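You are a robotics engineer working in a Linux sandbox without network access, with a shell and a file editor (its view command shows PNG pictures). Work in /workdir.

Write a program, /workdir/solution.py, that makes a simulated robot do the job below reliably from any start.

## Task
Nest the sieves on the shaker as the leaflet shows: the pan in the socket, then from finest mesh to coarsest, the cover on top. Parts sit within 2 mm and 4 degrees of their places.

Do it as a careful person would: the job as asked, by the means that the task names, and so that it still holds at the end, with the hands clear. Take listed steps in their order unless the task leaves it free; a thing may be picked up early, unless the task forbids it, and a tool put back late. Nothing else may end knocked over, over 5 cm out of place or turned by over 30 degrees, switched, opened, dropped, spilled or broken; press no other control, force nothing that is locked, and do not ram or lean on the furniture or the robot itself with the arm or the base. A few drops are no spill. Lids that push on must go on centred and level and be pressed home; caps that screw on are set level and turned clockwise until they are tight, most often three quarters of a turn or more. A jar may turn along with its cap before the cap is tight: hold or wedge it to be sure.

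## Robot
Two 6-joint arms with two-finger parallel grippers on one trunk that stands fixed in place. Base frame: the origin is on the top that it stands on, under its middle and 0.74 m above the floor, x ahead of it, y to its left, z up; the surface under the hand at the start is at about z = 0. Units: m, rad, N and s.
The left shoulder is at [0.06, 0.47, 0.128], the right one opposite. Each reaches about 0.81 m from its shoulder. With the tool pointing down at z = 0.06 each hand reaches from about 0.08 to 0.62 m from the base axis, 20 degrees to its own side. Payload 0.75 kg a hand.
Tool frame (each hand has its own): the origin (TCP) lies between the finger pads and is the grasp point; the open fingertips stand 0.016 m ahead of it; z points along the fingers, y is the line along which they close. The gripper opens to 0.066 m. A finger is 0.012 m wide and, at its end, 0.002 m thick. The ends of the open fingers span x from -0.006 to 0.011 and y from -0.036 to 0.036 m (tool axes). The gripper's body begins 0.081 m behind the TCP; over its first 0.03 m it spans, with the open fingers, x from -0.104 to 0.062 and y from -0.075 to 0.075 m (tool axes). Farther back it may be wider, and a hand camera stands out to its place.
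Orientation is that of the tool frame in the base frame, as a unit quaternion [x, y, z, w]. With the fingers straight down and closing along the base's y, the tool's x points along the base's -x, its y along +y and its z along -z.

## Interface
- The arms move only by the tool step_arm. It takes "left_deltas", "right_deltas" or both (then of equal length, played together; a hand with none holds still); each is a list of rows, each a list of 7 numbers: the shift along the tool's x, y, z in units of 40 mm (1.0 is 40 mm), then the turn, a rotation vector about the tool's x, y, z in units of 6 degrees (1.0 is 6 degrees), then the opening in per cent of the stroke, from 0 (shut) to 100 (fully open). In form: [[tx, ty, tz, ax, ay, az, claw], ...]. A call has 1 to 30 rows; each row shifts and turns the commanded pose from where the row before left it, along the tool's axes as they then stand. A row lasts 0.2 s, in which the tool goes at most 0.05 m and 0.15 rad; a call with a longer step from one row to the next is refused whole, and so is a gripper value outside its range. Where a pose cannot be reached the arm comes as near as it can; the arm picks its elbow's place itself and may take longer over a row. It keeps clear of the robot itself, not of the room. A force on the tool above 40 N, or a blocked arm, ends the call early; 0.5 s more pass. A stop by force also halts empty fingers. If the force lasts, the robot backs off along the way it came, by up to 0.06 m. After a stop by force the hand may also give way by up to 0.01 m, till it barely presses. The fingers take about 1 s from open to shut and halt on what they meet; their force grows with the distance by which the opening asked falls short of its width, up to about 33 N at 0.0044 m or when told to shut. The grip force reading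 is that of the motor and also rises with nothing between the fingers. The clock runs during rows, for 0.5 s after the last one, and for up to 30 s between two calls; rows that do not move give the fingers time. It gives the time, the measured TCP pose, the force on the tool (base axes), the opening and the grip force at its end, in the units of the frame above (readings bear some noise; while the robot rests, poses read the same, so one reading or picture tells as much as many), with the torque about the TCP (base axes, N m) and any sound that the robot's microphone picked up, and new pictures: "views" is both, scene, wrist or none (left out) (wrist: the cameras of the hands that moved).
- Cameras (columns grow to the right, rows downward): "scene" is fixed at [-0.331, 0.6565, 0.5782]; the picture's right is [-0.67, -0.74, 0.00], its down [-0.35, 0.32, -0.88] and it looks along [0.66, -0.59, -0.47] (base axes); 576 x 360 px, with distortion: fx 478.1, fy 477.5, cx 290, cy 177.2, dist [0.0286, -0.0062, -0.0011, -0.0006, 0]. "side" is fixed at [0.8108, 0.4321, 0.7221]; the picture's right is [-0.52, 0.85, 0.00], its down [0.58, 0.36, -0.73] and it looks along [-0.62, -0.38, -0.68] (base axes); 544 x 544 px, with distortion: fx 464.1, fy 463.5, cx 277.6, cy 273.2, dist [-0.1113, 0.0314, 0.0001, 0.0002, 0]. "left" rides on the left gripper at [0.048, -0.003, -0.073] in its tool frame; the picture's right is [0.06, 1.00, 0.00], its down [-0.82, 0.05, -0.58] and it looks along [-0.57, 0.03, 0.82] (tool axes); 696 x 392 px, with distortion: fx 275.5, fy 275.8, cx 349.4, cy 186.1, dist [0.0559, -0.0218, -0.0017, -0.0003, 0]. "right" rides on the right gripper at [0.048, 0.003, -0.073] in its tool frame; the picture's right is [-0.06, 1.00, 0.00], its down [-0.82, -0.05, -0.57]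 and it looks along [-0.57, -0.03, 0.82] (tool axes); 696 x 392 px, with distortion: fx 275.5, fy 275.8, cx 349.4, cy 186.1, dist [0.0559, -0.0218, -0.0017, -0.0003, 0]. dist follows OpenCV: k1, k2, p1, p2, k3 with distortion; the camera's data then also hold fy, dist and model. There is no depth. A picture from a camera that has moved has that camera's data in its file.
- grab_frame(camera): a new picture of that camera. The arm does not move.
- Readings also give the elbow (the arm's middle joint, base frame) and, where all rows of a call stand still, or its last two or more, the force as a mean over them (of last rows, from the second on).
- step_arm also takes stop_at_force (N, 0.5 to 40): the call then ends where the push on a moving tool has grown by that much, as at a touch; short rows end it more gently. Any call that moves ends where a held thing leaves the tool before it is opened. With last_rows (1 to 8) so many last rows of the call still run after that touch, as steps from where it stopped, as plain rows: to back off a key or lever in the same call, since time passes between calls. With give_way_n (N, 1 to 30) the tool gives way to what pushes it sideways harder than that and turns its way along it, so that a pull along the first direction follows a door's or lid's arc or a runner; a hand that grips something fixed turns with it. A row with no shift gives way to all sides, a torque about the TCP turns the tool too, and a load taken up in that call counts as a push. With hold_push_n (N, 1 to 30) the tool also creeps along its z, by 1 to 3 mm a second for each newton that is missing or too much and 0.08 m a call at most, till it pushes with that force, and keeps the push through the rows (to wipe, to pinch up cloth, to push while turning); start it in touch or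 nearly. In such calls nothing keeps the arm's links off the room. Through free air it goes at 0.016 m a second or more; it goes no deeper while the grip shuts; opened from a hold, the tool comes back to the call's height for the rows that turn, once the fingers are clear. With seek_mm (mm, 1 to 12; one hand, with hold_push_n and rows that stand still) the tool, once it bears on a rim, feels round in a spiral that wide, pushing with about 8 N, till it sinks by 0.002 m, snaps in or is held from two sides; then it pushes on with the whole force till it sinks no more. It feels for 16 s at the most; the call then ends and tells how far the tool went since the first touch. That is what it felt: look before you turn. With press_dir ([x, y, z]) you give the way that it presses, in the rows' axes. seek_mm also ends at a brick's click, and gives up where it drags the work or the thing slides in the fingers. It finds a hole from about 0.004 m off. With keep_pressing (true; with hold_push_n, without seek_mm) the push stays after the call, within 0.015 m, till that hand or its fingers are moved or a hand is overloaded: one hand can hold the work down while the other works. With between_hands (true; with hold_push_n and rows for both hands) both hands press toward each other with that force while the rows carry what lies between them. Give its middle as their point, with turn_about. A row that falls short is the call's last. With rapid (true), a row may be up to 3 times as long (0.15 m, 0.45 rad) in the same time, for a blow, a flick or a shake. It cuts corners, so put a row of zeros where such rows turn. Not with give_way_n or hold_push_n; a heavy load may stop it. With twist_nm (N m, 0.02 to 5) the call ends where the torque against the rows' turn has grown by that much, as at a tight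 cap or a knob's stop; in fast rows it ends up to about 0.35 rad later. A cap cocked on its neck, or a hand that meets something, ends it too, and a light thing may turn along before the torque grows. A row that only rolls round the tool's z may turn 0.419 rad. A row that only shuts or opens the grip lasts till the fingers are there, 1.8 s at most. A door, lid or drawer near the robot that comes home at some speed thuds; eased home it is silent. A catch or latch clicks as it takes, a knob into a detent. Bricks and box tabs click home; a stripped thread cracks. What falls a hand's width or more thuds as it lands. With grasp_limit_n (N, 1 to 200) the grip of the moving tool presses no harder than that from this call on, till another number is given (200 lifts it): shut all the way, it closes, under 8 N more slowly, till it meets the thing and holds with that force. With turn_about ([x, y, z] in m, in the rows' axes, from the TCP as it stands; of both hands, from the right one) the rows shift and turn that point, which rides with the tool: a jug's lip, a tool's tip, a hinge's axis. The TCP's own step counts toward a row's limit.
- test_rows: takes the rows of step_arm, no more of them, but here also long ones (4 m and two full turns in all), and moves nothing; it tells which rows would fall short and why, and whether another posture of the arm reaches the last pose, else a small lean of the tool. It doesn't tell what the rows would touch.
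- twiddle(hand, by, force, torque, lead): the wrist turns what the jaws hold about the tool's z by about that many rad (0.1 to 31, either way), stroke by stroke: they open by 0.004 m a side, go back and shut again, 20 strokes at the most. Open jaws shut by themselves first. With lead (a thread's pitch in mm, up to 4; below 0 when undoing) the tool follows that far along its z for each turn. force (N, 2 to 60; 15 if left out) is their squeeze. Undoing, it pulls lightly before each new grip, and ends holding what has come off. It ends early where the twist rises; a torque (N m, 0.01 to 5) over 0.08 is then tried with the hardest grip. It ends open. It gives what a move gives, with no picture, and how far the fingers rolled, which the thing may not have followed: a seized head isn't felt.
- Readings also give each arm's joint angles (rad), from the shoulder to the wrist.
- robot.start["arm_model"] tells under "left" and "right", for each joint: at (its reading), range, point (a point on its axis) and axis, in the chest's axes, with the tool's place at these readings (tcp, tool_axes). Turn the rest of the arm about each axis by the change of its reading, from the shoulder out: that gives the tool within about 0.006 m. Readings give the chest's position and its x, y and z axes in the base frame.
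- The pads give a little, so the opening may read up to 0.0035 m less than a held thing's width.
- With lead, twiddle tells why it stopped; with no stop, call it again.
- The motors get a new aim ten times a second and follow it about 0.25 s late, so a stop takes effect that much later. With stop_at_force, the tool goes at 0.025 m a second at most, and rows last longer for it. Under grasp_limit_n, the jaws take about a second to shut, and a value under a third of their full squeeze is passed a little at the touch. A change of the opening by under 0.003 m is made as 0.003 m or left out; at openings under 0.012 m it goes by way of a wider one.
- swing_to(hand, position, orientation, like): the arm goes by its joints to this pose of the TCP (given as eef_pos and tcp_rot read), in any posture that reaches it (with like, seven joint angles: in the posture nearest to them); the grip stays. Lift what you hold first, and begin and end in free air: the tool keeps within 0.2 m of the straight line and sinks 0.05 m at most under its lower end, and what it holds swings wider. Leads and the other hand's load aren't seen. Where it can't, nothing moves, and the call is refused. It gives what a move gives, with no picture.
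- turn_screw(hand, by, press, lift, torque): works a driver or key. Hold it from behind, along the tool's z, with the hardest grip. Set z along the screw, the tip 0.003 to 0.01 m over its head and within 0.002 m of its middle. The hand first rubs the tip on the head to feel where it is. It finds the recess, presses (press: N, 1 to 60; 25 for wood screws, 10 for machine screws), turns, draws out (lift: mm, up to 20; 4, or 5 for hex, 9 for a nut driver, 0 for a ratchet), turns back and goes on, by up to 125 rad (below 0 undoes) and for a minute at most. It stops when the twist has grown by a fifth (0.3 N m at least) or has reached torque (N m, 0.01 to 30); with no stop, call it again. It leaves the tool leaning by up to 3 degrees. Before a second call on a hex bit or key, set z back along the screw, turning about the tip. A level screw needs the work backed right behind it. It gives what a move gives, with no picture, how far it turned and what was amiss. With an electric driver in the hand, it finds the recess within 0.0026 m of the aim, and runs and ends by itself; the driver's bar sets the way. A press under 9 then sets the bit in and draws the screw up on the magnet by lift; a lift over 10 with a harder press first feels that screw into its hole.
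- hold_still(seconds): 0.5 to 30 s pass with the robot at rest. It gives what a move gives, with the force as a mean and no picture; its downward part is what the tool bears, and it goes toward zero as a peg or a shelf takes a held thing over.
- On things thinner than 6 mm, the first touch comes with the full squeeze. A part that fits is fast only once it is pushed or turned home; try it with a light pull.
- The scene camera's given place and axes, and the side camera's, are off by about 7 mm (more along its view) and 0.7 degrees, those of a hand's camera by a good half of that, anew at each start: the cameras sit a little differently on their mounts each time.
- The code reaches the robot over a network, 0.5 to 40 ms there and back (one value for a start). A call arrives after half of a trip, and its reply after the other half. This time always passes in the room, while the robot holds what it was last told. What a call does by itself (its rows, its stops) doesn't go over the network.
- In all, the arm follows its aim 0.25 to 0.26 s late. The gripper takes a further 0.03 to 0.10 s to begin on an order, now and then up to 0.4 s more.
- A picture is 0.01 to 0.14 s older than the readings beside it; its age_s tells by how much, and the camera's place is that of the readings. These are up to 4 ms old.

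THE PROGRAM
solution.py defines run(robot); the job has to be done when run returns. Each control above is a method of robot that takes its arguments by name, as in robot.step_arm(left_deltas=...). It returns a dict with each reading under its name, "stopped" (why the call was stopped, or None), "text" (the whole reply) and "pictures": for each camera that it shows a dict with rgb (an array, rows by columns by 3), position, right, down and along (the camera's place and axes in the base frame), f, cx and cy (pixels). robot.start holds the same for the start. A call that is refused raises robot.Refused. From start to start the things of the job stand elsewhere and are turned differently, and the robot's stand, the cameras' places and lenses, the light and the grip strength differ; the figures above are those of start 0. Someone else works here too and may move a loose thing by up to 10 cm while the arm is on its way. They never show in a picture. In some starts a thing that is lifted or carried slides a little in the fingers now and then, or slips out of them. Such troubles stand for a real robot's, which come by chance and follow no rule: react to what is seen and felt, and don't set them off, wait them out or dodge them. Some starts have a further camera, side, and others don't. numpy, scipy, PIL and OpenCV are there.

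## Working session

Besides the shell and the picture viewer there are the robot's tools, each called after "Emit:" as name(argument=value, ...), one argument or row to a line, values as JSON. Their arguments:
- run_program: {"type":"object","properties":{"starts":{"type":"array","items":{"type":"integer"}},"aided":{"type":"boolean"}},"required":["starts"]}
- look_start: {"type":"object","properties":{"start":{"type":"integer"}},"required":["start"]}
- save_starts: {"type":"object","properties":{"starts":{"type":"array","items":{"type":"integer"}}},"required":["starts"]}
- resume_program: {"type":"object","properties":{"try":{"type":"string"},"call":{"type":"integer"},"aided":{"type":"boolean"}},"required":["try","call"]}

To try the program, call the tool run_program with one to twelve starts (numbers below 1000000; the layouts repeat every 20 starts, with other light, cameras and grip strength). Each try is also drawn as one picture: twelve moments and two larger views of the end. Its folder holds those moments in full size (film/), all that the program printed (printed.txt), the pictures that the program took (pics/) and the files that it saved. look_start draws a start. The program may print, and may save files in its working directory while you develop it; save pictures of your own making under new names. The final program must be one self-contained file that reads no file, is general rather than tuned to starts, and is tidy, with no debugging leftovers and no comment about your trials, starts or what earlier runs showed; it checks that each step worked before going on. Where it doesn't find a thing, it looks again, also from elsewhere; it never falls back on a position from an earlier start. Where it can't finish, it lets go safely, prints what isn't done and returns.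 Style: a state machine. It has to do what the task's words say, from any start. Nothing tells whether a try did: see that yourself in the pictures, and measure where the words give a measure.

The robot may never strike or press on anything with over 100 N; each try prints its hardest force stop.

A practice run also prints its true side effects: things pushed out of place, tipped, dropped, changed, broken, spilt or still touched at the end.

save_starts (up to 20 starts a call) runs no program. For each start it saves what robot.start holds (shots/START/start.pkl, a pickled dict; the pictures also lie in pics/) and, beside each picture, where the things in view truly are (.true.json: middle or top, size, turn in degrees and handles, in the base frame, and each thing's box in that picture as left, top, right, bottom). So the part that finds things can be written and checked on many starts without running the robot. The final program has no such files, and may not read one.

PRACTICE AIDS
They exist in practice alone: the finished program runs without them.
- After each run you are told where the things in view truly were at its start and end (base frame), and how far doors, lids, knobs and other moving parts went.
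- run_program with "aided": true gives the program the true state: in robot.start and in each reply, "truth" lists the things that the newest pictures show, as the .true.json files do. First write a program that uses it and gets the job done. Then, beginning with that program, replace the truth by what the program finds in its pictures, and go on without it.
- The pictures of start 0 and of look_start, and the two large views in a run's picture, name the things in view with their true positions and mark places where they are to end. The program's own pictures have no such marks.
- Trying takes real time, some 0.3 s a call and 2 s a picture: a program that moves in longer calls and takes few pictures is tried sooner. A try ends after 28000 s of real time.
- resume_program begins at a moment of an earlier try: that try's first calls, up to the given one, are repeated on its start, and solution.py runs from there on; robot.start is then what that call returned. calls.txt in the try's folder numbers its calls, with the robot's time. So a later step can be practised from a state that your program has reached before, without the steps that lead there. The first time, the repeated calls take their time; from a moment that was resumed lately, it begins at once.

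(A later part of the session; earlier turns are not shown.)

```bash
cd /workdir && cat src/p3_find.py src/p4_arm.py
```

```text
# ---------------------------------------------------------------- finding things

WORK_AREA = (-0.02, 0.60), (-0.60, 0.52)

# Each sieve's hue: the angle of (log red/green, log blue/green), in degrees.
HUES = {"purple": 75, "blue": 114, "green": -142, "yellow": -80, "orange": -29, "red": 1}


def round_spots(view, height, radii, count):
    """The places at a height where the picture shows most of a ring between two radii (mm)."""
    cell = 1.5 * MM
    xs, ys = (np.arange(low, high, cell) for low, high in WORK_AREA)
    grid = np.stack(np.broadcast_arrays(xs[None], ys[:, None], height), -1)
    pixels = view.project(grid)
    shown = view.shows(grid, pixels) & (norm(grid - view.eye) < 0.55)
    edges = edge_field(sample(cv2.GaussianBlur(view.image, (0, 0), 0.6), pixels), 1.0) * shown[..., None]
    span = np.arange(-radii[1] - 3, radii[1] + 3.1, cell / MM)
    dx, dy = np.meshgrid(span - span.mean(), span - span.mean())
    reach = np.maximum(np.hypot(dx, dy), 1)
    band = np.clip(np.minimum(reach - radii[0], radii[1] - reach) / 3 + 0.5, 0, 1)
    band /= band.sum() * reach ** 2
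    score = sum(cv2.filter2D(edges[..., i], -1, kernel)
                for i, kernel in enumerate((band * (dx * dx - dy * dy), band * 2 * dx * dy)))
    peaks = (score == cv2.dilate(score, np.ones((19, 19)))) & (score > 0.1)
    return grid[peaks][np.argsort(-score[peaks])[:count]]


def tints(view, pose):
    """The median colours of a part's rim, of its inner wall and of the floor inside it."""
    frame, eye = local_frames(pose.top, pose.axis, view.eye)
    angle = np.linspace(0, 2 * np.pi, 40, endpoint=False)
    ring = np.stack([np.cos(angle), np.sin(angle), 0 * angle], -1)
    colours = []
    for circles in (((27.8, 0),), ((26, -5), (26, -10), (26, -15), (29.5, -3), (29.5, -20)),
                    ((10, -21.5), (15, -21.5), (19, -21.5))):
        local = np.vstack([radius * ring + height * UP for radius, height in circles])
        points = pose.top + MM * local @ frame
        pixels = view.project(points)
        use = view.shows(points, pixels) & ~hidden(SIEVE.solids, local, eye)
        colours.append(np.median(sample(view.image, pixels)[use], 0) if use.sum() > 3 else np.full(3, np.nan))
    return colours


def identify(view, pose):
    """Which sieve, or the pan, a fitted ring is; its floor is grey and gives the white balance."""
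    rim, wall, floor = (colour + 1 for colour in tints(view, pose))
    if np.isnan(rim + wall + floor).any() or np.ptp(np.log(floor)) > 0.2:
        return None
    red, green, blue = np.log(wall / floor)
    if np.hypot(red - green, blue - green) > 0.18:
        hue = np.arctan2(blue - green, red - green) / DEG
        gaps = {name: abs((hue - known + 180) % 360 - 180) for name, known in HUES.items()}
        name = min(gaps, key=gaps.get)
        return name if gaps[name] < 25 else None
    if wall.mean() < 0.5 * floor.mean() and rim.mean() < 0.85 * floor.mean():
        return "black"
    return "pan" if rim.mean() > 1.03 * floor.mean() else None


def is_cover(view, pose):
    """Whether a fitted disc is light grey with a darker knob."""
    frame, _ = local_frames(pose.top, pose.axis, view.eye)
    spots = np.array([[0, 20, 0], [0, -20, 0], [20, 0, 0], [14, 14, 0], [14, -14, 0], [0, 0, 17]])
    colours = sample(view.image, view.project(pose.top + MM * spots @ frame)) + 1
    disc = np.median(colours[:5], 0)
    return np.ptp(np.log(disc)) < 0.2 and colours[5].mean() < 0.95 * disc.mean()


def bears_out(view, name, fit, match=0.55, shown=0.55):
    """Whether a fit is good enough, seen from above, and has the colours of the named part."""
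    if fit.match < match or fit.shown < shown or unit(view.eye - fit.pose.top) @ fit.pose.axis < 0.15:
        return False
    return is_cover(view, fit.pose) if name == "cover" else identify(view, fit.pose) == name


def find_parts(view, wanted, height):
    """The best fit for each wanted part in view whose top is near a height."""
    found = {}
    for spot in round_spots(view, height, (21, 33), 12):
        guess = Guess(Pose(spot, UP), 8 * MM, 12 * MM, 13 * DEG)
        fit = locate(view, SIEVE, guess, 1)
        name = identify(view, fit.pose)
        fits = {}
        if name in wanted and name != "pan" and fit.match > 0.45:
            fits[name] = locate(view, SIEVE, replace(guess, pose=fit.pose))
        if name in (None, "pan", "black") and fit.match > 0.3:
            if "pan" in wanted:
                fits["pan"] = locate(view, PAN, guess)
            if "cover" in wanted:
                fits["cover"] = locate(view, COVER, replace(guess, pose=guess.pose.raised(-0.018), tilt=8 * DEG))
        for name, fit in fits.items():
            fair = fit.pose.axis[2] > np.cos(35 * DEG) and abs(fit.pose.top[2] - height) < 0.03
            if fair and bears_out(view, name, fit, 0.68 if name == "cover" else 0.55):
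                found[name] = max(fit, found.get(name, fit), key=lambda one: one.worth)
    return found


def find_socket(view):
    guesses = [Guess(Pose(spot, UP), 8 * MM, 10 * MM, 3 * DEG) for spot in round_spots(view, 0.082, (28, 38), 4)]
    fits = [locate(view, SOCKET, guess) for guess in guesses]
    return max((fit for fit in fits if fit.match > 0.42 and fit.shown > 0.6), key=lambda fit: fit.worth, default=None)


# ---------------------------------------------------------------- the arms

class Chain:
    """An arm's kinematics: waist, shoulder, elbow and a three-joint wrist."""

    def __init__(self, start, name):
        model, real = start["arm_model"][name], [0, 1, 3, 4, 5, 6]
        chest, chest_axes = np.array(start["chest position"]), np.array(start["chest axes"])
        self.points = np.array(model["point"])[real] @ chest_axes + chest
        self.axes = unit(np.array(model["axis"])[real] @ chest_axes)
        self.tcp = np.array(model["tcp"]) @ chest_axes + chest
        self.tool = Rotation.from_matrix((np.array(model["tool_axes"]) @ chest_axes).T).as_matrix()
        self.limits = np.array(model["range"])[real].T
        self.tcp, self.tool, self.points, self.axes = self.links(-np.array(model["at"])[real])
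        self.shoulder = self.points[1]
        self.signs = np.sign(self.axes.sum(1))
        upper, lower = self.points[2] - self.shoulder, self.points[4] - self.points[2]
        self.lengths = norm(upper), norm(lower)
        self.crooks = np.arctan2(upper[0], upper[2]), np.arctan2(lower[0], lower[2])
        self.wrist = self.tool.T @ (self.points[4] - self.tcp)

    def links(self, joints):
        """The tool's place and axes, and each joint's point and axis."""
        rotation, shift, points, axes = np.eye(3), np.zeros(3), [], []
        for angle, point, axis in zip(joints, self.points, self.axes):
            points.append(rotation @ point + shift)
            axes.append(rotation @ axis)
            rotation = rotation @ turn(axis * angle)
            shift = points[-1] - rotation @ point
        return rotation @ self.tcp + shift, rotation @ self.tool, np.array(points), np.array(axes)

    def pose(self, joints):
        return self.links(joints)[:2]

    def solve(self, origin, axes):
        """The joints for a tool pose, elbow up; out of reach, the arm is stretched toward it."""
        x, y, z = origin + axes @ self.wrist - self.shoulder
        a, b = self.lengths
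        bend = np.arccos(np.clip((x * x + y * y + z * z - a * a - b * b) / (2 * a * b), -1, 1))
        waist = np.arctan2(y, x)
        lift = np.arctan2(np.hypot(x, y), z) - np.arctan2(b * np.sin(bend), a + b * np.cos(bend)) - self.crooks[0]
        elbow = bend + self.crooks[0] - self.crooks[1]
        rest = (turn(UP * waist) @ turn([0, lift + elbow, 0])).T @ axes @ self.tool.T
        return self.signs * [waist, lift, elbow, np.arctan2(rest[1, 2], rest[0, 2]),
                             np.arccos(np.clip(rest[2, 2], -1, 1)), np.arctan2(rest[2, 1], -rest[2, 0])]

    def ease(self, joints):
        """How far (rad) a posture is from joint limits, a stretched arm and a straight wrist."""
        x, y, _ = self.links(joints)[2][4] - self.shoulder
        bend = abs(joints[2]) - self.crooks[0] + self.crooks[1]
        return min((joints - self.limits[0]).min(), (self.limits[1] - joints).min(), bend - 0.2,
                   abs(joints[4]) - 0.15, 2.0 - abs(joints[3]), 1.9 - abs(joints[0]), 5 * (np.hypot(x, y) - 0.09))

    def heading(self, point):
        return np.arctan2(point[1] - self.shoulder[1], point[0] - self.shoulder[0])


class Interrupted(Exception):
    """A move ended early."""


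class Arm:
    """One arm. Its poses are in the true base frame, as far as the joints' offsets are known."""

    def __init__(self, robot, name):
        self.robot, self.name, self.chain = robot, name, Chain(robot.start, name)
        self.side = 1 if name == "left" else -1
        self.offsets = np.zeros(6)
        self.claw = 100.0
        self.note(robot.start)
        self.aim = self.chain.pose(self.read)
        camera = View(robot.start["pictures"][name])
        self.mount = self.aim[1].T @ (camera.eye - self.aim[0]), camera.axes @ self.aim[1]
        self.shift = np.zeros(3)

    def note(self, reply):
        self.read = self.chain.solve(np.array(reply[self.name + "_eef_pos"]),
                                     Rotation.from_quat(reply[self.name + "_tcp_rot"]).as_matrix())
        self.opening = reply[self.name + "_opening"]
        self.angles = reply[self.name + "_joint angles"]

    @property
    def joints(self):
        return self.read + self.offsets

    @property
    def pose(self):
        return self.chain.pose(self.joints)

    def shoot(self):
        """A picture of the hand's camera, and the joints as they read for it."""
        picture = self.robot.grab_frame(camera=self.name)["pictures"][self.name]
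        axes = np.array([picture[k] for k in ("right", "down", "along")]).T @ self.mount[1]
        self.read = self.chain.solve(picture["position"] - axes @ self.mount[0], axes)
        return picture, self.read, self.opening

    def view(self, shot=None):
        picture, read, opening = shot or self.shoot()
        origin, axes = self.chain.pose(read + self.offsets)
        view = View(picture)
        view.eye, view.axes = origin + axes @ (self.mount[0] + self.shift), self.mount[1] @ axes.T
        view.arm, view.read, view.tool = self, read, (origin, axes)
        view.mask_fingers(origin, axes, opening)
        return view

    def play(self, aims):
        """Sends the commanded pose through a list of poses, as the motors reckon them."""
        rows = []
        for origin, axes in aims:
            start, start_axes = self.aim
            spin = rotvec(start_axes.T @ axes)
            count = int(max(norm(origin - start) / 0.045, norm(spin) / 0.13)) + 1
            for i in range(count):
                shift = (start_axes @ turn(spin * i / count)).T @ (origin - start) / count
                rows.append([*(shift / 0.04).tolist(), *(spin / count / (6 * DEG)).tolist(), self.claw])
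            self.aim = origin, axes
        for first in range(0, len(rows), 30):
            reply = self.robot.step_arm(**{self.name + "_deltas": rows[first:first + 30]})
            self.note(reply)
            if reply["stopped"] or "out of reach" in reply["text"]:
                self.aim = self.chain.pose(self.read)
                raise Interrupted(reply["stopped"] or "the pose is out of reach")

    def resume(self):
        """After a stop, gives the motors a command that is known again."""
        origin, axes = self.aim
        try:
            self.note(self.robot.swing_to(hand=self.name, position=origin.tolist(), like=self.angles,
                                          orientation=Rotation.from_matrix(axes).as_quat().tolist()))
        except self.robot.Refused:
            self.aim = self.chain.pose(self.read)

    def travel(self, postures):
        """Goes through postures, each leg straight in the joints, eased at its ends."""
        aims, here = [], self.chain.solve(*self.aim)
        for posture in postures:
            leg = posture - self.offsets - here
            length = norm(self.chain.pose(here + leg)[0] - self.chain.pose(here)[0])
            share = np.linspace(0, 1, int(max(length / 0.025, norm(leg) / 0.1)) + 3)[1:]
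            aims += [self.chain.pose(here + leg * s) for s in 0.5 * share + 0.25 * (1 - np.cos(np.pi * share))]
            here = here + leg
        self.play(aims)

    def nudge(self, shift, spin=np.zeros(3)):
        """Shifts the command, and turns it about the tool point."""
        count = int(max(norm(shift) / 0.008, norm(spin) / 0.03)) + 1
        origin, axes = self.aim
        self.play([(origin + shift * s, turn(spin * s) @ axes) for s in np.linspace(0, 1, count + 1)[1:]])

    def square_up(self, axes):
        spin = rotvec(axes @ self.pose[1].T)
        if norm(spin) > 0.8 * DEG:
            self.nudge(np.zeros(3), spin)

    def rise_to(self, height):
        """Goes straight up until the tool point is at least about that high."""
        for _ in range(3):
            short = height - self.pose[0][2]
            if short > 3 * MM:
                self.nudge(UP * min(short + 8 * MM, 0.1))

    def close_in(self, goal, axis, slack, pace, give=0.02):
        """Brings the tool point down an axis onto a goal, by the readings; False if it is held up.

        The joints stick, so the steps shrink toward the goal, and grow sideways while nothing moves.
        It is held up when the command has gone down by `give` and the tool has not followed.
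        """
        pressed, urge = 0.0, 1.0
        for _ in range(30):
            before = self.pose[0]
            drop = (before - goal) @ axis
            aside = goal - before + drop * axis
            if drop < 0.7 * MM and norm(aside) < slack:
                return True
            centred = norm(aside) < 1.5 * slack + 0.25 * drop
            step = np.clip(0.55 * drop, 1.2 * MM, pace) if centred and drop >= 0.7 * MM else 0.0
            self.nudge(unit(aside) * min(urge * norm(aside), max(norm(aside), 1.2 * MM)) - step * axis)
            moved = self.pose[0] - before
            urge = min(urge + 1, 3) if moved @ unit(aside) < 0.3 * norm(aside) and norm(aside) > slack else 1.0
            pressed = pressed + step if -moved @ axis < 0.25 * step else 0.0 if step else pressed
            if pressed > give:
                return False
        return drop < 2 * MM and norm(aside) < 3 * slack

    def set_claw(self, opening):
        self.claw = float(100 * opening / FULL_OPENING)
        self.play([self.aim] * 2)


# ---------------------------------------------------------------- what has been seen

@dataclass
class Sighting:
    name: str
    arm: Arm
    read: np.ndarray    # the joints as they read
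    seen: Pose          # in the tool frame
    track: int          # the same for as long as the thing has not moved
    upright: bool

    @property
    def pose(self):
        return self.seen.out_of(*self.arm.chain.pose(self.read + self.arm.offsets))


class World:
    """Where things were last seen. Things seen twice, or standing level, calibrate the arms."""

    OFFSET_DOUBT = np.array([1.0, 0.7, 0.8, 2.0, 2.0, 3.0]) * DEG

    def __init__(self, arms):
        self.arms, self.sightings, self.latest, self.places = arms, [], {}, {}
        self.traces = {}    # where to begin looking for what has gone

    def where(self, name):
        """A thing's pose as last seen."""
        return self.latest[name].pose

    def place(self, name):
        """A thing's top by all its sightings together."""
        return self.places.get(self.latest[name].track, self.where(name).top)

    def forget(self, name):
        if name in self.latest:
            self.traces[name] = self.latest.pop(name).pose.top

    def record(self, name, view, pose, same_within):
        last = self.latest.get(name)
        unmoved = last is not None and norm(last.pose.top - pose.top) < same_within
        self.latest[name] = Sighting(name, view.arm, view.read, pose.into(*view.tool),
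                                     last.track if unmoved else len(self.sightings), pose.axis[2] > np.cos(8 * DEG))
        self.sightings.append(self.latest[name])

    def calibrate(self):
        """Robust least squares for the joints' offsets, with each track's place as an unknown."""
        tracks = sorted({s.track for s in self.sightings})
        size = 12 + 3 * len(tracks)
        rows, sides = [], []
        for s in self.sightings:
            origin, axes, points, hinges = s.arm.chain.links(s.read + s.arm.offsets)
            pose, ray = s.seen.out_of(origin, axes), axes @ (s.seen.top - s.arm.mount[0])
            column, place, distance = 6 * self.arms.index(s.arm), 12 + 3 * tracks.index(s.track), norm(ray)
            row = np.zeros((5, size))
            row[:3, column:column + 6] = np.cross(hinges, pose.top - points).T
            row[:3, place:place + 3] = -np.eye(3)
            row[3:, column:column + 6] = np.cross(hinges, pose.axis).T[:2]
            depth, weight = np.outer(ray, ray) / distance ** 2, np.zeros((5, 5))
            weight[:3, :3] = (np.eye(3) - depth) / (MM + 0.002 * distance) + depth / (MM + 0.04 * distance ** 2)
            weight[3:, 3:] = np.eye(2) * s.upright / ((0.6 + 3 * distance) * DEG)
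            rows.append(weight @ row)
            sides.append(weight @ (row[:, column:column + 6] @ s.arm.offsets - np.r_[pose.top, pose.axis[:2]]))
        if not rows:
            return
        rows, sides = np.array(rows), np.array(sides)
        prior = np.diag(np.r_[np.tile(self.OFFSET_DOUBT, 2) ** -2.0, np.full(size - 12, 1e-3)])
        trust = np.ones_like(sides)
        for _ in range(8):
            weighted = (rows * trust[..., None]).reshape(-1, size)
            solution = np.linalg.solve(weighted.T @ rows.reshape(-1, size) + prior, weighted.T @ sides.ravel())
            misfit = rows @ solution - sides
            trust = np.repeat(1 / (1 + np.stack([norm(misfit[:, :3]), norm(misfit[:, 3:])], 1) ** 2 / 4), (3, 2), 1)
        for i, arm in enumerate(self.arms):
            arm.offsets = solution[6 * i:6 * i + 6]
        self.places = dict(zip(tracks, solution[12:].reshape(-1, 3)))
```

```bash
cd /workdir && cat src/p5_plan.py src/p6_job.py
```

```text
# ---------------------------------------------------------------- planning

@dataclass(frozen=True)
class Kind:
    """How a kind of part is held and seated (m)."""
    shape: Shape
    width: float    # between the fingers
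    crest: float    # its highest point, over its upper face
    tips: float     # the fingertips in the grip, over its upper face
    rise: float     # its upper face when seated, over that of what it sits in
    dip: float      # how far it then reaches into that


PAN_KIND = Kind(PAN, 58 * MM, 0.0, -15.5 * MM, 19 * MM, 12 * MM)
SIEVE_KIND = Kind(SIEVE, 58 * MM, 0.0, -19 * MM, 24 * MM, 7 * MM)
COVER_KIND = Kind(COVER, 18 * MM, 17 * MM, 4.5 * MM, 3 * MM, 7 * MM)

# From the bottom up: the pan, the 63, 90, 125, 180, 250, 355 and 500 micron sieves, the cover.
NEST = ("pan", "purple", "blue", "green", "yellow", "orange", "red", "black", "cover")
KINDS = {name: {"pan": PAN_KIND, "cover": COVER_KIND}.get(name, SIEVE_KIND) for name in NEST}

# Points on the outside of the open hand, in the tool frame.
HAND = MM * np.array(
    [(x, side * y, z) for side in (-1, 1)
     for xs, y, z in (((-3, 10), 36, 16), ((-5, 13), 39, 3), ((-7, 16), 43, -12), ((-10, 21), 48, -30),
                      ((-14, 28), 65, -55), ((-25, 10, 45), 75, -81), ((-25, 45), 75, -111), ((-104, -60, 62), 25, -81),
                      ((-104, 62), 25, -111), ((55,), 15, -65), ((-40, 40), 35, -150), ((-40, 40), 35, -200))
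     for x in xs])


def clearance(points, posts):
    """The least distance from points to the table and to upright cylinders (x, y, radius, top)."""
    aside = norm(points[:, None, :2] - posts[:, :2]) - posts[:, 2]
    above = points[:, None, 2] - posts[:, 3]
    outside = np.hypot(np.maximum(aside, 0), np.maximum(above, 0))
    return min((outside + np.minimum(np.maximum(aside, above), 0)).min(), points[:, 2].min() + 0.006)


def hand_clearance(arm, joints, posts, load=np.zeros((0, 3))):
    origin, axes, points, _ = arm.chain.links(joints)
    forearm = np.linspace(points[2], points[4], 5) - 0.045 * UP
    return clearance(np.vstack([origin + np.vstack([HAND, load]) @ axes.T, forearm]), posts)


def grip_for(kind, lean):
    """Where a part belongs in the tool frame when the tool leans so far from the part's axis."""
    axis = np.array([-np.sin(lean), 0, -np.cos(lean)])
    pad, tip = np.array([3, 0, 6]) * MM, np.array([9, 0, 16]) * MM
    return Pose(pad + ((tip - pad) @ axis - kind.tips) * axis, axis)


def tool_for(grip, goal, heading):
    """The tool pose that puts a part, held with this grip, at a goal."""
    axes = pointing(heading, np.arctan2(-grip.axis[0], -grip.axis[2]))
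    axes = turn(swing(axes @ grip.axis, UP)) @ axes
    axes = turn(swing(UP, goal.axis)) @ axes
    return goal.top - axes @ grip.top, axes


def hover_for(origin, axes, axis):
    """The pose before a grasp from which the camera sees the whole part."""
    return origin + 0.028 * axis - 0.025 * axes[:, 2], axes


@dataclass(frozen=True)
class Grasp:
    cost: float
    arm: Arm
    heading: float
    grip: Pose


def plan_grasp(arm, kind, pose, seat, posts, failed):
    """The best heading and lean with which an arm can both take a part and bring it to its seat."""
    chain, options = arm.chain, []
    for lean in np.arange(15, 56, 5) * DEG:
        grip = grip_for(kind, lean)
        far = chain.ease(chain.solve(*tool_for(grip, seat.raised(0.04), chain.heading(seat.top))))
        if far < 0:
            continue
        for swerve in np.arange(-120, 121, 10) * DEG:
            heading = chain.heading(pose.top) + swerve
            origin, axes = tool_for(grip, pose, heading)
            postures = [chain.solve(*tool) for tool in ((origin, axes), hover_for(origin, axes, pose.axis))]
            ease = min(chain.ease(joints) for joints in postures)
            if ease < 0:
                continue
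            room = min(hand_clearance(arm, joints, posts) for joints in postures)
            cost = (((lean - 25 * DEG) / (20 * DEG)) ** 2 + (swerve / (60 * DEG)) ** 2
                    + (max(0.3 - far, 0) / 0.15) ** 2 + (max(0.3 - ease, 0) / 0.15) ** 2
                    + (max(0.018 - room, 0) / 0.006) ** 2 + 30 * max(-axes[0, 2] - 0.1, 0) ** 2
                    + sum(2 * np.exp(-((heading - old.heading) / (25 * DEG)) ** 2) for old in failed if old.arm is arm))
            options.append(Grasp(cost, arm, heading, grip))
    return min(options, key=lambda option: option.cost, default=None)


def plan_look(arm, point, distance, posts):
    """A posture whose camera looks down on a point, as steeply as the arm can."""
    chain, options = arm.chain, []
    for lean in np.arange(-10, 46, 5) * DEG:
        for swerve in np.arange(-90, 91, 30) * DEG:
            axes = pointing(chain.heading(point) + swerve, lean)
            joints = chain.solve(point - axes @ (arm.mount[0] + distance * unit(np.array([-0.38, 0, 1]))), axes)
            ease = chain.ease(joints)
            if ease > 0:
                room = hand_clearance(arm, joints, posts)
                options.append((lean + 0.5 * abs(swerve) + 2 * max(0.2 - ease, 0) + 100 * max(0.03 - room, 0), joints))
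    return min(options, key=lambda option: option[0])[1] if options else None


def plan_route(arm, goal, posts, load):
    """Postures that lead to a goal, by way of higher or nearer ones where things are in the way."""
    chain = arm.chain

    def detours(joints):
        origin, axes = chain.pose(joints)
        inward = unit((chain.shoulder - origin) * [1, 1, 0])
        vias = [chain.solve(origin + up * UP + back * inward, axes)
                for up, back in ((0.05, 0), (0.12, 0), (0.03, 0.08), (0.1, 0.12), (0.22, 0.05))]
        return [[]] + [[via] for via in vias if chain.ease(via) > -0.05]

    legs = {}

    def cost(route):
        for a, b in zip(route, route[1:]):
            if (id(a), id(b)) not in legs:
                length = norm(chain.pose(a)[0] - chain.pose(b)[0]) + 0.1 * norm(a - b)
                steps = np.linspace(a, b, int(length / 0.02) + 3)[1:-1]
                rooms = np.array([hand_clearance(arm, joints, posts, load) for joints in steps])
                legs[id(a), id(b)] = 0.05 + length + 300 * (np.maximum(0.035 - rooms, 0) ** 2).sum()
        return sum(legs[id(a), id(b)] for a, b in zip(route, route[1:]))

    here = arm.joints
    if cost([here, goal]) < 0.07 + norm(chain.pose(here)[0] - chain.pose(goal)[0]) + 0.1 * norm(here - goal):
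        return [goal]
    firsts, lasts = detours(here), detours(goal)
    return min(([here] + first + last + [goal] for first in firsts for last in lasts), key=cost)[1:]


# ---------------------------------------------------------------- the job

class Job:
    """A state machine: each state is a method that returns the next one."""

    TRIES = 14      # for each part

    def __init__(self, robot):
        self.robot = robot
        self.arms = [Arm(robot, "left"), Arm(robot, "right")]
        self.world = World(self.arms)
        self.level = 0          # how many parts are nested
        self.spent = Counter()  # tries, by level
        self.arm = None         # the arm that is at work
        self.grasp = None
        self.failed = []        # grasps that did not take the next part
        self.held = None        # the held part's pose in the tool frame
        self.source = None      # where it was taken from
        self.target = None      # where it is to sit

    def run(self):
        state = self.survey
        while state:
            try:
                state = state()
            except Interrupted as reason:
                print("A move ended early:", reason)
                state = self.recover

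    # ---- what the states share

    @property
    def name(self):
        return NEST[self.level]

    @property
    def kind(self):
        return KINDS[self.name]

    @property
    def base(self):
        """The name of what the next part goes into."""
        return NEST[self.level - 1] if self.level else "socket"

    def may_try(self, extra=0):
        """Counts a try at the next part; False when there have been too many."""
        self.spent[self.level] += 1
        return self.spent[self.level] <= self.TRIES + extra

    def seat(self):
        return Pose(self.world.where(self.base).top + self.kind.rise * UP, UP)

    def posts(self, without=None):
        """What the hands must keep clear of, as upright cylinders."""
        posts = [(0, 0, 0.05, 1.0)] + [(*arm.chain.shoulder[:2], 0.1, 0.1) for arm in self.arms]
        for name in self.world.latest:
            x, y, z = self.world.where(name).top
            if name == "socket":
                posts += [(x, y, 0.104, z - 0.018), (x, y, 0.056, z - 0.011), (x, y, 0.037, z)]
            elif name != without:
                slope = norm(self.world.where(name).axis[:2])
                posts.append((x, y, 0.03 + 0.012 * slope, z + KINDS[name].crest + 0.029 * slope))
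        return np.array(posts)

    def move(self, goal):
        load = np.zeros((0, 3))
        if self.held:
            frame, _ = local_frames(self.held.top, self.held.axis, self.arm.mount[0])
            ring = [(29 * np.cos(a), 29 * np.sin(a), h) for a in np.arange(8) * np.pi / 4 for h in (0, -31)]
            load = self.held.top + MM * np.array(ring) @ frame
        self.arm.travel(plan_route(self.arm, goal, self.posts(), load))

    def park(self):
        side = self.arm.side
        self.move(self.arm.chain.solve(np.array([0.25, 0.38 * side, 0.25]), pointing(-20 * DEG * side, 0)))

    def move_to_see(self, point, distance):
        joints = plan_look(self.arm, point, distance, self.posts())
        if joints is not None:
            self.move(joints)

    def take_over(self, arm):
        if self.arm not in (None, arm):
            self.park()
        self.arm = arm

    def scan(self, view, height=0.036):
        """Notes the loose parts that a view shows, and the socket if it is still missing."""
        socket = find_socket(view) if "socket" not in self.world.latest else None
        if socket:
            self.world.record("socket", view, socket.pose, 0.035)
        found = find_parts(view, NEST[self.level:], height)
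        for name, fit in found.items():
            self.world.record(name, view, fit.pose, 0.03)
        return found

    def measure(self, view, name, guess, shown=0.45):
        """Fits a part near a guess and notes it; None if the view does not bear it out."""
        fit = locate(view, KINDS[name].shape if name in KINDS else SOCKET, guess)
        good = bears_out(view, name, fit, 0.5, shown) if name in KINDS else fit.match > 0.4 and fit.shown > shown
        if good:
            self.world.record(name, view, fit.pose, 0.02)
        return fit.pose if good else None

    def measure_held(self, view, doubt):
        """Finds the held part in the fingers anew; False if it is not there."""
        if self.arm.opening < self.kind.width - 0.008:
            return False
        for widen in (1, 3):
            guess = Guess(self.held.out_of(*view.tool), widen * doubt, widen * doubt, widen * doubt / 0.025)
            fit = locate(view, self.kind.shape, guess)
            if fit.match > 0.5:
                self.held = fit.pose.into(*view.tool)
                view.screens = [(((0, 30.5, -32 if self.name != "cover" else -10, 1.5),), fit.pose)]
                return True
        return False

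    def plan(self):
        pose, posts = self.world.where(self.name), self.posts(self.name)
        grasps = [plan_grasp(arm, self.kind, pose, self.seat(), posts, self.failed) for arm in self.arms]
        return min(filter(None, grasps), key=lambda grasp: grasp.cost, default=None)

    def seated(self, view):
        """Looks for the part on the nest; whether it sits level and fully down there."""
        seat = self.seat()
        pose = (self.measure(view, self.name, Guess(seat, 3 * MM, 3 * MM, 3 * DEG))
                or self.measure(view, self.name, Guess(seat.raised(0.006), 9 * MM, 6 * MM, 12 * DEG)))
        if not pose:
            return False
        error = pose.top - seat.top
        return abs(error[2]) < 3.5 * MM and norm(error[:2]) < 6 * MM and pose.axis[2] > np.cos(3.2 * DEG)

    def steer_held(self, top, *how):
        """Lowers the held part until its upper face is at a point."""
        return self.arm.close_in(top - self.arm.pose[1] @ self.held.top, UP, *how)

    def let_go(self):
        """Opens the fingers a little, rises clear of the part and draws back to see all of it."""
        arm, self.held = self.arm, None
        arm.set_claw(min(self.kind.width + 0.014, FULL_OPENING))
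        arm.rise_to(arm.pose[0][2] + self.kind.crest - self.kind.tips + 0.01)
        arm.claw = 100.0
        arm.nudge(0.005 * UP - 0.025 * arm.pose[1][:, 2])

    # ---- the states

    def survey(self):
        """Looks over both boards, and calibrates each camera by its own fingers."""
        views = []
        for arm, y in zip(self.arms, (0.2, -0.28)):
            self.arm, shots = arm, [(self.robot.start["pictures"][arm.name], arm.read, arm.opening)]
            for x, lean in ((0.2, -25), (0.32, -20)):
                self.move(arm.chain.solve(np.array([x, y, 0.27]), pointing(0, lean * DEG)))
                shots.append(arm.shoot())
            self.park()
            arm.shift = camera_shift([(picture, *arm.chain.pose(read)) for picture, read, _ in shots])
            views += [(arm, shot) for shot in shots[1:]]
        for arm, shot in views:
            self.scan(arm.view(shot))
            self.world.calibrate()
        return self.view_socket

    def view_socket(self):
        """Each hand takes a close look at the socket, which ties the two arms together."""
        for arm in self.arms:
            if "socket" not in self.world.latest:
                return self.search
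            self.take_over(arm)
            top = self.world.where("socket").top
            self.move_to_see(top, 0.17)
            view = arm.view()
            if not self.measure(view, "socket", Guess(Pose(top, UP), 9 * MM, 6 * MM, 2 * DEG)):
                self.world.forget("socket")
                self.scan(view)
            self.world.calibrate()
        return self.choose

    def search(self):
        """Looks from place after place for what is missing, also on top of other things."""
        if not self.may_try():
            return self.finish
        missing = "socket" if "socket" not in self.world.latest else self.name
        first = np.r_[self.world.traces.get(missing, (0.3, 0.0))[:2], 0.03]
        places = [np.array([x, y, 0.03]) for x in (0.15, 0.3, 0.45) for y in (-0.42, -0.25, -0.1, 0.1, 0.28)]
        for place in [first] + sorted(places, key=lambda place: norm(place - first)):
            arm = self.arms[int(place[1] < 0)]
            joints = plan_look(arm, place, 0.3, self.posts())
            if joints is not None:
                self.take_over(arm)
                self.move(joints)
                view = arm.view()
                for height in (0.036, 0.068, 0.1):
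                    self.scan(view, height)
                    if missing in self.world.latest:
                        return self.view_socket if missing == "socket" else self.choose
        return self.finish

    def choose(self):
        """Picks the arm for the next part and looks at the part from above."""
        if self.level == len(NEST) or not self.may_try():
            return self.finish
        if self.name not in self.world.latest or "socket" not in self.world.latest:
            return self.search
        self.grasp = self.plan()
        if not self.grasp:
            return self.finish
        self.take_over(self.grasp.arm)
        pose = self.world.where(self.name)
        self.move_to_see(pose.top, 0.2)
        view = self.arm.view()
        if self.name not in self.scan(view) and not self.measure(view, self.name, Guess(pose, 6 * MM, 6 * MM, 6 * DEG)):
            self.world.forget(self.name)
            return self.search
        self.world.calibrate()
        self.grasp = self.plan()
        return self.reach if self.grasp and self.grasp.arm is self.arm else self.choose

    def reach(self):
        """Brings the open fingers round the part, looking again at each stage."""
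        arm, grasp, pose = self.arm, self.grasp, self.world.where(self.name)
        self.failed.append(grasp)
        origin, axes = hover_for(*tool_for(grasp.grip, pose, grasp.heading), pose.axis)
        self.move(arm.chain.solve(origin, axes))
        arm.rise_to(origin[2] - 6 * MM)
        clear = self.kind.crest - self.kind.tips + 7 * MM
        for doubt, height, slack in ((5 * MM, clear, 1.5 * MM), (3 * MM, 0.0, MM)):
            pose = self.measure(arm.view(), self.name, Guess(pose, doubt, doubt, 5 * DEG))
            if not pose:
                return self.withdraw
            origin, axes = tool_for(grasp.grip, pose, grasp.heading)
            if height:
                arm.square_up(axes)
            if not arm.close_in(origin + height * pose.axis, pose.axis, slack, 10 * MM):
                return self.withdraw
        return self.grip

    def grip(self):
        """Shuts the fingers, lifts the part and checks that it came along."""
        arm, self.source = self.arm, self.world.where(self.name)
        self.held = self.source.into(*arm.pose)
        arm.set_claw(0.0)
        if abs(arm.opening - self.kind.width) > 0.005:
            return self.withdraw
        self.failed = []
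        self.world.forget(self.name)
        arm.rise_to(arm.pose[0][2] + 0.045)
        return self.carry if self.measure_held(arm.view(), 3 * MM) else self.lost

    def carry(self):
        """Takes the part to the nest's side, from where the camera sees past it."""
        arm, seat = self.arm, self.seat()
        heading = arm.chain.heading(seat.top)
        goal = Pose(seat.top + turn(UP * heading) @ [-0.016, 0.068 * arm.side, self.kind.dip + 0.024], UP)
        origin, axes = tool_for(self.held, goal, arm.chain.heading(goal.top))
        self.move(arm.chain.solve(origin, axes))
        arm.rise_to(origin[2] - 3 * MM)
        view = arm.view()
        if not self.measure_held(view, 2 * MM):
            return self.lost
        guess = Guess(Pose(self.world.where(self.base).top, UP), 4 * MM, 3 * MM, 1.5 * DEG)
        if not self.measure(view, self.base, guess, 0.25):
            return self.carry if self.may_try() and self.spent[self.level] % 2 else self.set_down
        self.world.calibrate()
        return self.align

    def align(self):
        """Centres the part just over its seat, by what shows of the rim below it."""
        arm, seat, held = self.arm, self.seat(), self.held
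        origin, axes = tool_for(held, seat, arm.chain.heading(seat.top))
        arm.rise_to(origin[2] + self.kind.dip + 0.021)
        arm.nudge((origin - arm.pose[0]) * [1, 1, 0], rotvec(axes @ arm.pose[1].T))
        arm.square_up(axes)
        self.steer_held(seat.top + (self.kind.dip + 0.009) * UP, 1.2 * MM, 6 * MM)
        view = arm.view()
        if not self.measure_held(view, MM):
            return self.lost
        if self.held.out_of(*arm.pose).axis[2] < np.cos(2.5 * DEG):
            return self.retry
        below = Guess(Pose(self.world.where(self.base).top, UP), 1.5 * MM, 0.3 * MM, 0.3 * DEG)
        fit = locate(view, KINDS[self.base].shape if self.level else SOCKET, below)
        # Each part has play in the next; some of it is used to keep the nest over the socket's axis.
        astray = (self.world.place(self.base) - self.world.place("socket")) * [1, 1, 0]
        upright = -unit(astray) * min(0.5 * norm(astray), 0.6 * MM)
        self.target = Pose((fit.pose if fit.match > 0.4 else below.pose).top + upright + self.kind.rise * UP, UP)
        return self.lower

    def lower(self):
        """Lowers the part into its seat, without bearing on the nest."""
        top = self.target.top
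        if self.steer_held(top + (self.kind.dip + 0.002) * UP, 0.8 * MM, 3 * MM):
            self.steer_held(top + MM * UP, 0.35 * MM, 3 * MM, 8 * MM)
        if not self.measure_held(self.arm.view(), MM):
            return self.lost
        pose = self.held.out_of(*self.arm.pose)
        return self.release if pose.top[2] - top[2] < 3.5 * MM and pose.axis[2] > np.cos(4 * DEG) else self.retry

    def retry(self):
        """Lifts a part that did not go in, for another try."""
        self.arm.rise_to(self.arm.pose[0][2] + 0.03)
        return self.carry if self.may_try() else self.set_down

    def release(self):
        """Lets go and checks that the part sits level in its place."""
        self.let_go()
        return self.accept if self.seated(self.arm.view()) else self.inspect

    def accept(self):
        self.level += 1
        self.world.calibrate()
        return self.choose

    def inspect(self):
        """Looks at the nest after a mishap: the part may sit on it, and those below may be gone."""
        self.move_to_see(self.seat().top, 0.17)
        view = self.arm.view()
        if self.seated(view):
            return self.accept
        if self.name in self.world.latest:
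            return self.choose
        while not self.measure(view, self.base, Guess(self.world.where(self.base), 5 * MM, 3 * MM, 2 * DEG)):
            self.world.forget(self.base)
            if not self.level:
                return self.search
            self.level -= 1
        return self.choose

    def withdraw(self):
        """Opens the fingers and rises, to look for the part again."""
        self.held = None
        self.arm.set_claw(FULL_OPENING)
        self.arm.rise_to(self.arm.pose[0][2] + 0.04)
        return self.choose

    def lost(self):
        """The part is not in the fingers as it should be."""
        if self.arm.claw == 0 and self.arm.opening > self.kind.width - 0.008:
            return self.set_down
        print("The", self.name, "part has left the fingers.")
        self.world.traces[self.name] = place = self.held.out_of(*self.arm.pose).top
        self.withdraw()
        return self.inspect if norm((place - self.seat().top)[:2]) < 0.13 else self.search

    def set_down(self):
        """Puts the held part back where it was taken from."""
        arm = self.arm
        origin, axes = tool_for(self.held, self.source, self.grasp.heading)
        self.move(arm.chain.solve(origin + 0.045 * UP, axes))
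        arm.close_in(origin + MM * UP, UP, 1.5 * MM, 6 * MM)
        self.let_go()
        self.measure(arm.view(), self.name, Guess(self.source, 5 * MM, 5 * MM, 8 * DEG))
        return self.inspect

    def recover(self):
        """Rises after a move that was stopped."""
        if not self.may_try(extra=6):
            return self.abandon
        if self.held and self.arm.opening < self.kind.width - 0.008:
            self.arm.set_claw(FULL_OPENING)
        self.arm.rise_to(self.arm.pose[0][2] + 0.03)
        self.arm.resume()
        if self.held:
            return self.retry if self.arm.claw == 0 else self.lost
        if self.level == len(NEST):
            return self.finish
        return self.inspect if "socket" in self.world.latest else self.search

    def abandon(self):
        """When no move goes through any more: lowers what is held until it bears on something."""
        with suppress(Interrupted):
            if self.held:
                self.arm.close_in(self.arm.pose[0] * [1, 1, 0], UP, 0.01, 0.012)
        with suppress(Interrupted):
            self.withdraw()
        return self.report

    def finish(self):
        self.park()
        return self.report

    def report(self):
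        if self.level < len(NEST):
            print("Not nested:", ", ".join(NEST[self.level:]))


def run(robot):
    Job(robot).run()
```

```bash
cd /workdir && cat dev/hook.py dev/build.py dev/side.py; ls dev; ls runs/014_start1 runs/014_start1/pics | head -40
```

```text
# ======== development hooks
import pickle, time, traceback, builtins
_DF=open('debug.txt','w',buffering=1); NOTES=[]
def print(*a,**k):
    builtins.print(*a,file=_DF)
    if a and isinstance(a[0],str) and a[0][:1].isupper(): NOTES.append(' '.join(map(str,a))[:90])
np.set_printoptions(precision=1, suppress=True, linewidth=200)
LOG=dict(fits=[],moves=[],truth=[]); ST=dict(n=0,state='',truth={},job=None,quiet=0)
def _short(n): return n.split()[0] if 'test' in n else n.split()[-1]
_shoot=Arm.shoot
def shoot(s):
    g=s.robot.grab_frame
    class R:
        def grab_frame(_,camera):
            r=g(camera=camera); ST['n']+=1; r['pictures'][camera]['n']=ST['n']
            ST['truth']={_short(t['name']):t for t in r.get('truth') or []}; LOG['truth'].append(ST['truth']); return r
    rb=s.robot; s.robot=R()
    try: return _shoot(s)
    finally: s.robot=rb
Arm.shoot=shoot
_vi=View.__init__
def vi(s,picture,*a): _vi(s,picture,*a); s.n=picture.get('n',0); s.meta={k:v for k,v in picture.items() if k!='rgb'}
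View.__init__=vi
_mask=View.mask_fingers
def mask(s,*a): s.maskargs=a; _mask(s,*a)
View.mask_fingers=mask
_locate=locate
SH={id(v):k for k,v in list(globals().items()) if isinstance(v,Shape)}
def locate(view,shape,guess,*a,**k):
    f=_locate(view,shape,guess,*a,**k)
    if not ST['quiet']:
        P=lambda p:(p.top,p.axis); j=ST['job']
        LOG['fits'].append(dict(n=view.n,state=ST['state'],name=NEST[min(j.level,8)],shape=SH.get(id(shape)),meta=view.meta,eye=view.eye,axes=view.axes,mask=view.maskargs,screens=[(a,P(b)) for a,b in view.screens],guess=(P(guess.pose),guess.across,guess.along,guess.tilt),fit=P(f.pose),match=f.match,shown=f.shown,arm=view.arm.name))
        print('   fit#%d pic%d %s m%.2f s%.2f d'%(len(LOG['fits'])-1,view.n,SH.get(id(shape)),f.match,f.shown),(f.pose.top-guess.pose.top)/MM,'tilt',f.pose.axis[:2]/DEG,'tool',f.pose.into(*view.tool).top/MM)
    return f
def quiet(fn):
    def w(*a,**k):
        ST['quiet']+=1
        try: return fn(*a,**k)
        finally: ST['quiet']-=1
    return w
_scan=quiet(Job.scan)
def scan(s,view,*a):
    r=_scan(s,view,*a); print('   scan pic',view.n,{n:round(float(f.match),2) for n,f in r.items()},'socket' in s.world.latest)
    LOG.setdefault('scans',[]).append(dict(n=view.n,meta=view.meta,eye=view.eye,axes=view.axes,mask=view.maskargs,level=s.level,arm=view.arm.name)); return r
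Job.scan=scan
_nudge=Arm.nudge
def nudge(s,shift,*a,**k):
    p=s.pose[0]; _nudge(s,shift,*a,**k); j=ST['job']; h=turn(UP*s.chain.heading(p)).T; ex=''
    if j.held and ST['state'] in('lower',): ex='err %s'%(h@(j.held.out_of(*s.pose).top-j.target.top)/MM)
    print('     nudge',h@shift/MM,(a[0]/DEG if a else ''),'got',h@(s.pose[0]-p)/MM,'lag',((s.chain.solve(*s.aim)-s.read)*1000).round(),ex)
Arm.nudge=nudge
_play=Arm.play
def play(s,aims):
    r0=s.read; a0=s.chain.solve(*s.aim); way=[s.chain.solve(*a) for a in aims[-3:]]
    try: _play(s,aims)
    finally: LOG['moves'].append(dict(state=ST['state'],arm=s.name,a0=a0,r0=r0,aim=s.chain.solve(*s.aim),read=s.read,way=way,n=len(aims),held=bool(ST['job'].held),off=s.offsets))
Arm.play=play
_travel=Arm.travel
def travel(s,ps):
    _travel(s,ps); print('     travel',len(ps),'to',s.chain.pose(ps[-1])[0]/MM,'short',(s.pose[0]-s.chain.pose(ps[-1])[0])/MM)
Arm.travel=travel
_record=World.record
def record(s,name,view,pose,*a,**k):
    _record(s,name,view,pose,*a,**k); x=s.sightings[-1]
    LOG.setdefault('sight',[]).append(dict(name=name,arm=x.arm.name,read=x.read,seen=(x.seen.top,x.seen.axis),track=x.track,upright=x.upright,n=view.n,state=ST['state'],level=ST['job'].level,shift=x.arm.shift))
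World.record=record
def tr(n):
    t=ST['truth'].get(n); return (np.round(np.array(t['centre'])*1000).astype(int).tolist(),t['tilt']) if t else None
def wrap(name):
    fn=getattr(Job,name)
    def w(s):
        ST['state']=name; ST['job']=s; t0=time.process_time()
        print('>',name,NEST[min(s.level,8)],s.arm and s.arm.name,'try',s.spent[s.level]); ST.setdefault('path',[]).append(name)
        r=fn(s)
        if name in('choose',) and s.grasp: print('   grasp cost %.1f lean %.0f swerve %.0f'%(s.grasp.cost,np.arctan2(-s.grasp.grip.axis[0],-s.grasp.grip.axis[2])/DEG,(s.grasp.heading-s.grasp.arm.chain.heading(s.world.sightings[-1].pose.top))/DEG),'offsets',s.arm.offsets/DEG)
        if name in('align','lower','release') and ST['truth']:
            l=s.level; print('   truth',NEST[l],tr(NEST[l]),'on',tr(NEST[l-1] if l else 'shaker'))
        if name=='accept': print('   astray est',(s.world.place(s.base)-s.world.place('socket'))/MM,'socket',s.world.place('socket')/MM)
        if name=='grip': print('   opening',s.arm.opening)
        return r
    w.__name__=name; setattr(Job,name,w)
for _n in STATES: wrap(_n)
def side_views(j):
    ST['state']='side'; top=j.world.place('socket'); LOG['side']=[]
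    for arm in (j.arm,[a for a in j.arms if a is not j.arm][0]):
        j.take_over(arm)
        for sw in (0,):
            h=arm.chain.heading(top); axes=pointing(h,30*DEG); o=top+turn(UP*h)@[-0.13,0,0.15]
            j.move(arm.chain.solve(o,axes)); v=arm.view()
            LOG['side'].append(dict(n=v.n,meta=v.meta,eye=v.eye,axes=v.axes,mask=v.maskargs,arm=arm.name,read=v.read,places={n:j.world.place(n) for n in ('socket',)+NEST}))
    j.park()
def run(robot):
    j=Job(robot); ST['job']=j; LOG['start']={k:({c:{a:b for a,b in p.items() if a!='rgb'} for c,p in v.items()} if k=='pictures' else v) for k,v in robot.start.items()}
    try:
        j.run()
        if j.level==9 and robot.start.get('truth'): side_views(j)
    except Exception: traceback.print_exc(file=__import__('sys').stdout)
    finally:
        pickle.dump(LOG,open('log.pkl','wb'))
        odd=Counter(p for p in ST['path'] if p in('search','retry','inspect','withdraw','lost','set_down','recover','abandon'))
        builtins.print('END level',j.level,'pics',ST['n'],'cpu',round(time.process_time()),dict(odd),NOTES[:8])
import glob,sys,re
s=''.join(open(f).read() for f in sorted(glob.glob('/workdir/src/p[0-9]*.py')))
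s=re.sub(r'\n{4,}','\n\n\n',s)
if 'debug' in sys.argv:
    st=re.findall(r'\n    def (\w+)\(self\):',s[s.index('# ---- the states'):])
    s+='\nSTATES=%r\n'%[x for x in st if x!='plan']+open('/workdir/dev/hook.py').read()
open('/workdir/solution.py','w').write(s); compile(s,'s','exec'); print(len(s.splitlines()),'lines')
import sys
runs=sys.argv[1:]; __name__='x'
exec(open('/workdir/dev/an3.py').read()); exec(open('/workdir/dev/fits.py').read())
np.set_printoptions(precision=1,suppress=True,linewidth=200,formatter={'float':lambda x:'%5.1f'%x})
RING=Shape(edges=((29,0,1,0,0),(29,-24,1,0,0)),walls=((29,-24,0),),solids=((0,29,-60,30),))
FOOT=Shape(edges=((36,0,1,1,0),(36,-12,0.8,-1,-1),(54.8,-12,1,1,-1)),walls=(),solids=((0,36,-12,0),(0,29.5,0,190)))
H=np.r_[0,19+24*np.arange(8)]*MM
def side_fit(v,top):
    axis=UP; whole=Shape(edges=FOOT.edges+tuple((29,h/MM,0.5,0,0) for h in H[1:]),walls=tuple((29,h/MM-24,h/MM) for h in H[2:]),solids=FOOT.solids)
    P=refine(v,whole,Guess(Pose(top,UP),4*MM,4*MM,1.5*DEG),np.zeros(5),(4,3,2,1.4,0.9)).pose
    shapes=[FOOT]+[RING]*7; hs=np.r_[0,H[2:]]
    fits=[refine(v,s,Guess(P.raised(h),2*MM,1*MM,2*DEG),np.zeros(5),(1.4,0.9,0.6,0.6)) for s,h in zip(shapes,hs)]
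    lat=unit(np.cross(UP,top-v.eye)); rolls=np.array([f.pose.axis@lat for f in fits])/DEG
    out=[]
    for w in([1]+[0]*7,[0]+[1]*7,[4]+[1]*7):
        axis=unit(np.array(w)@[f.pose.axis for f in fits]); 
        g=[refine(v,s,Guess(Pose(f.pose.top,axis),1*MM,1*MM,0.001*DEG),np.zeros(5),(0.9,0.6,0.6)).pose.top for s,f in zip(shapes,fits)]
        l=unit(np.cross(axis,top-v.eye)); out.append((np.array(g[1:])-g[0])@l/MM)
    g=[refine(v,s,Guess(Pose(f.pose.top,UP),1*MM,1*MM,0.001*DEG),np.zeros(5),(0.9,0.6,0.6)).pose.top for s,f in zip(shapes,fits)]
    out.append((np.array(g[1:])-g[0])@lat/MM)
    return lat,rolls,out,[f.match for f in fits]
if runs:
  E=[]
  for run in runs:
    L=pickle.load(open(run+'/log.pkl','rb'))
    for f in L.get('side',[]):
        v=mkview(run,f); lat,rolls,out,ms=side_fit(v,f['places']['socket']); T={}
        for t in L['truth'][:f['n']+1]: T.update(t)
        tr=np.array([np.array(T[n]['centre'])-T['shaker']['centre'] for n in NEST[1:8]])@lat/MM
        kin=np.array([f['places'][n]-f['places']['socket'] for n in NEST[1:8]])@lat/MM
        print(run[-7:],f['arm'][0],'rolls',rolls,'m %.2f %.2f'%(ms[0],np.mean(ms[1:])),'true',tr); E.append([o-tr for o in out]+[kin-tr])
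        print('      mean err top4: foot, rings, both, UP, kin',np.array(E[-1])[:,3:].mean(1),'rings',out[1])
  E=np.array(E); print('rms',np.sqrt((E[:,:,3:].mean(2)**2).mean(0)).round(2).tolist())
an1.py
an2.py
an3.py
an4.py
an5.py
an6.py
an7.py
build.py
crop.py
dbg.py
exp2.py
exp3.py
exp4.py
fing.py
fing2.py
fits.py
fp.py
geo.py
hook.py
jm.py
lib0.py
lib1.py
mont.py
ov.py
ov2.py
sc.py
scanstat.py
scanview.py
show.py
side.py
t1.py
t2.py
t3.py
t4.py
t5.py
t6.py
t7.py
t8.py
t9.py
runs/014_start1:
calls.txt
debug.txt
film
film.png
log.pkl
pics
printed.txt
solution.py

runs/014_start1/pics:
000_left.json
000_left.png
000_right.json
000_right.png
000_scene.json
000_scene.png
000_side.json
000_side.png
002_left.json
002_left.png
004_left.json
004_left.png
008_right.json
008_right.png
011_right.json
011_right.png
016_left.json
016_left.png
020_right.json
020_right.png
023_right.json
023_right.png
026_right.json
026_right.png
035_right.json
035_right.png
045_right.json
045_right.png
048_right.json
```

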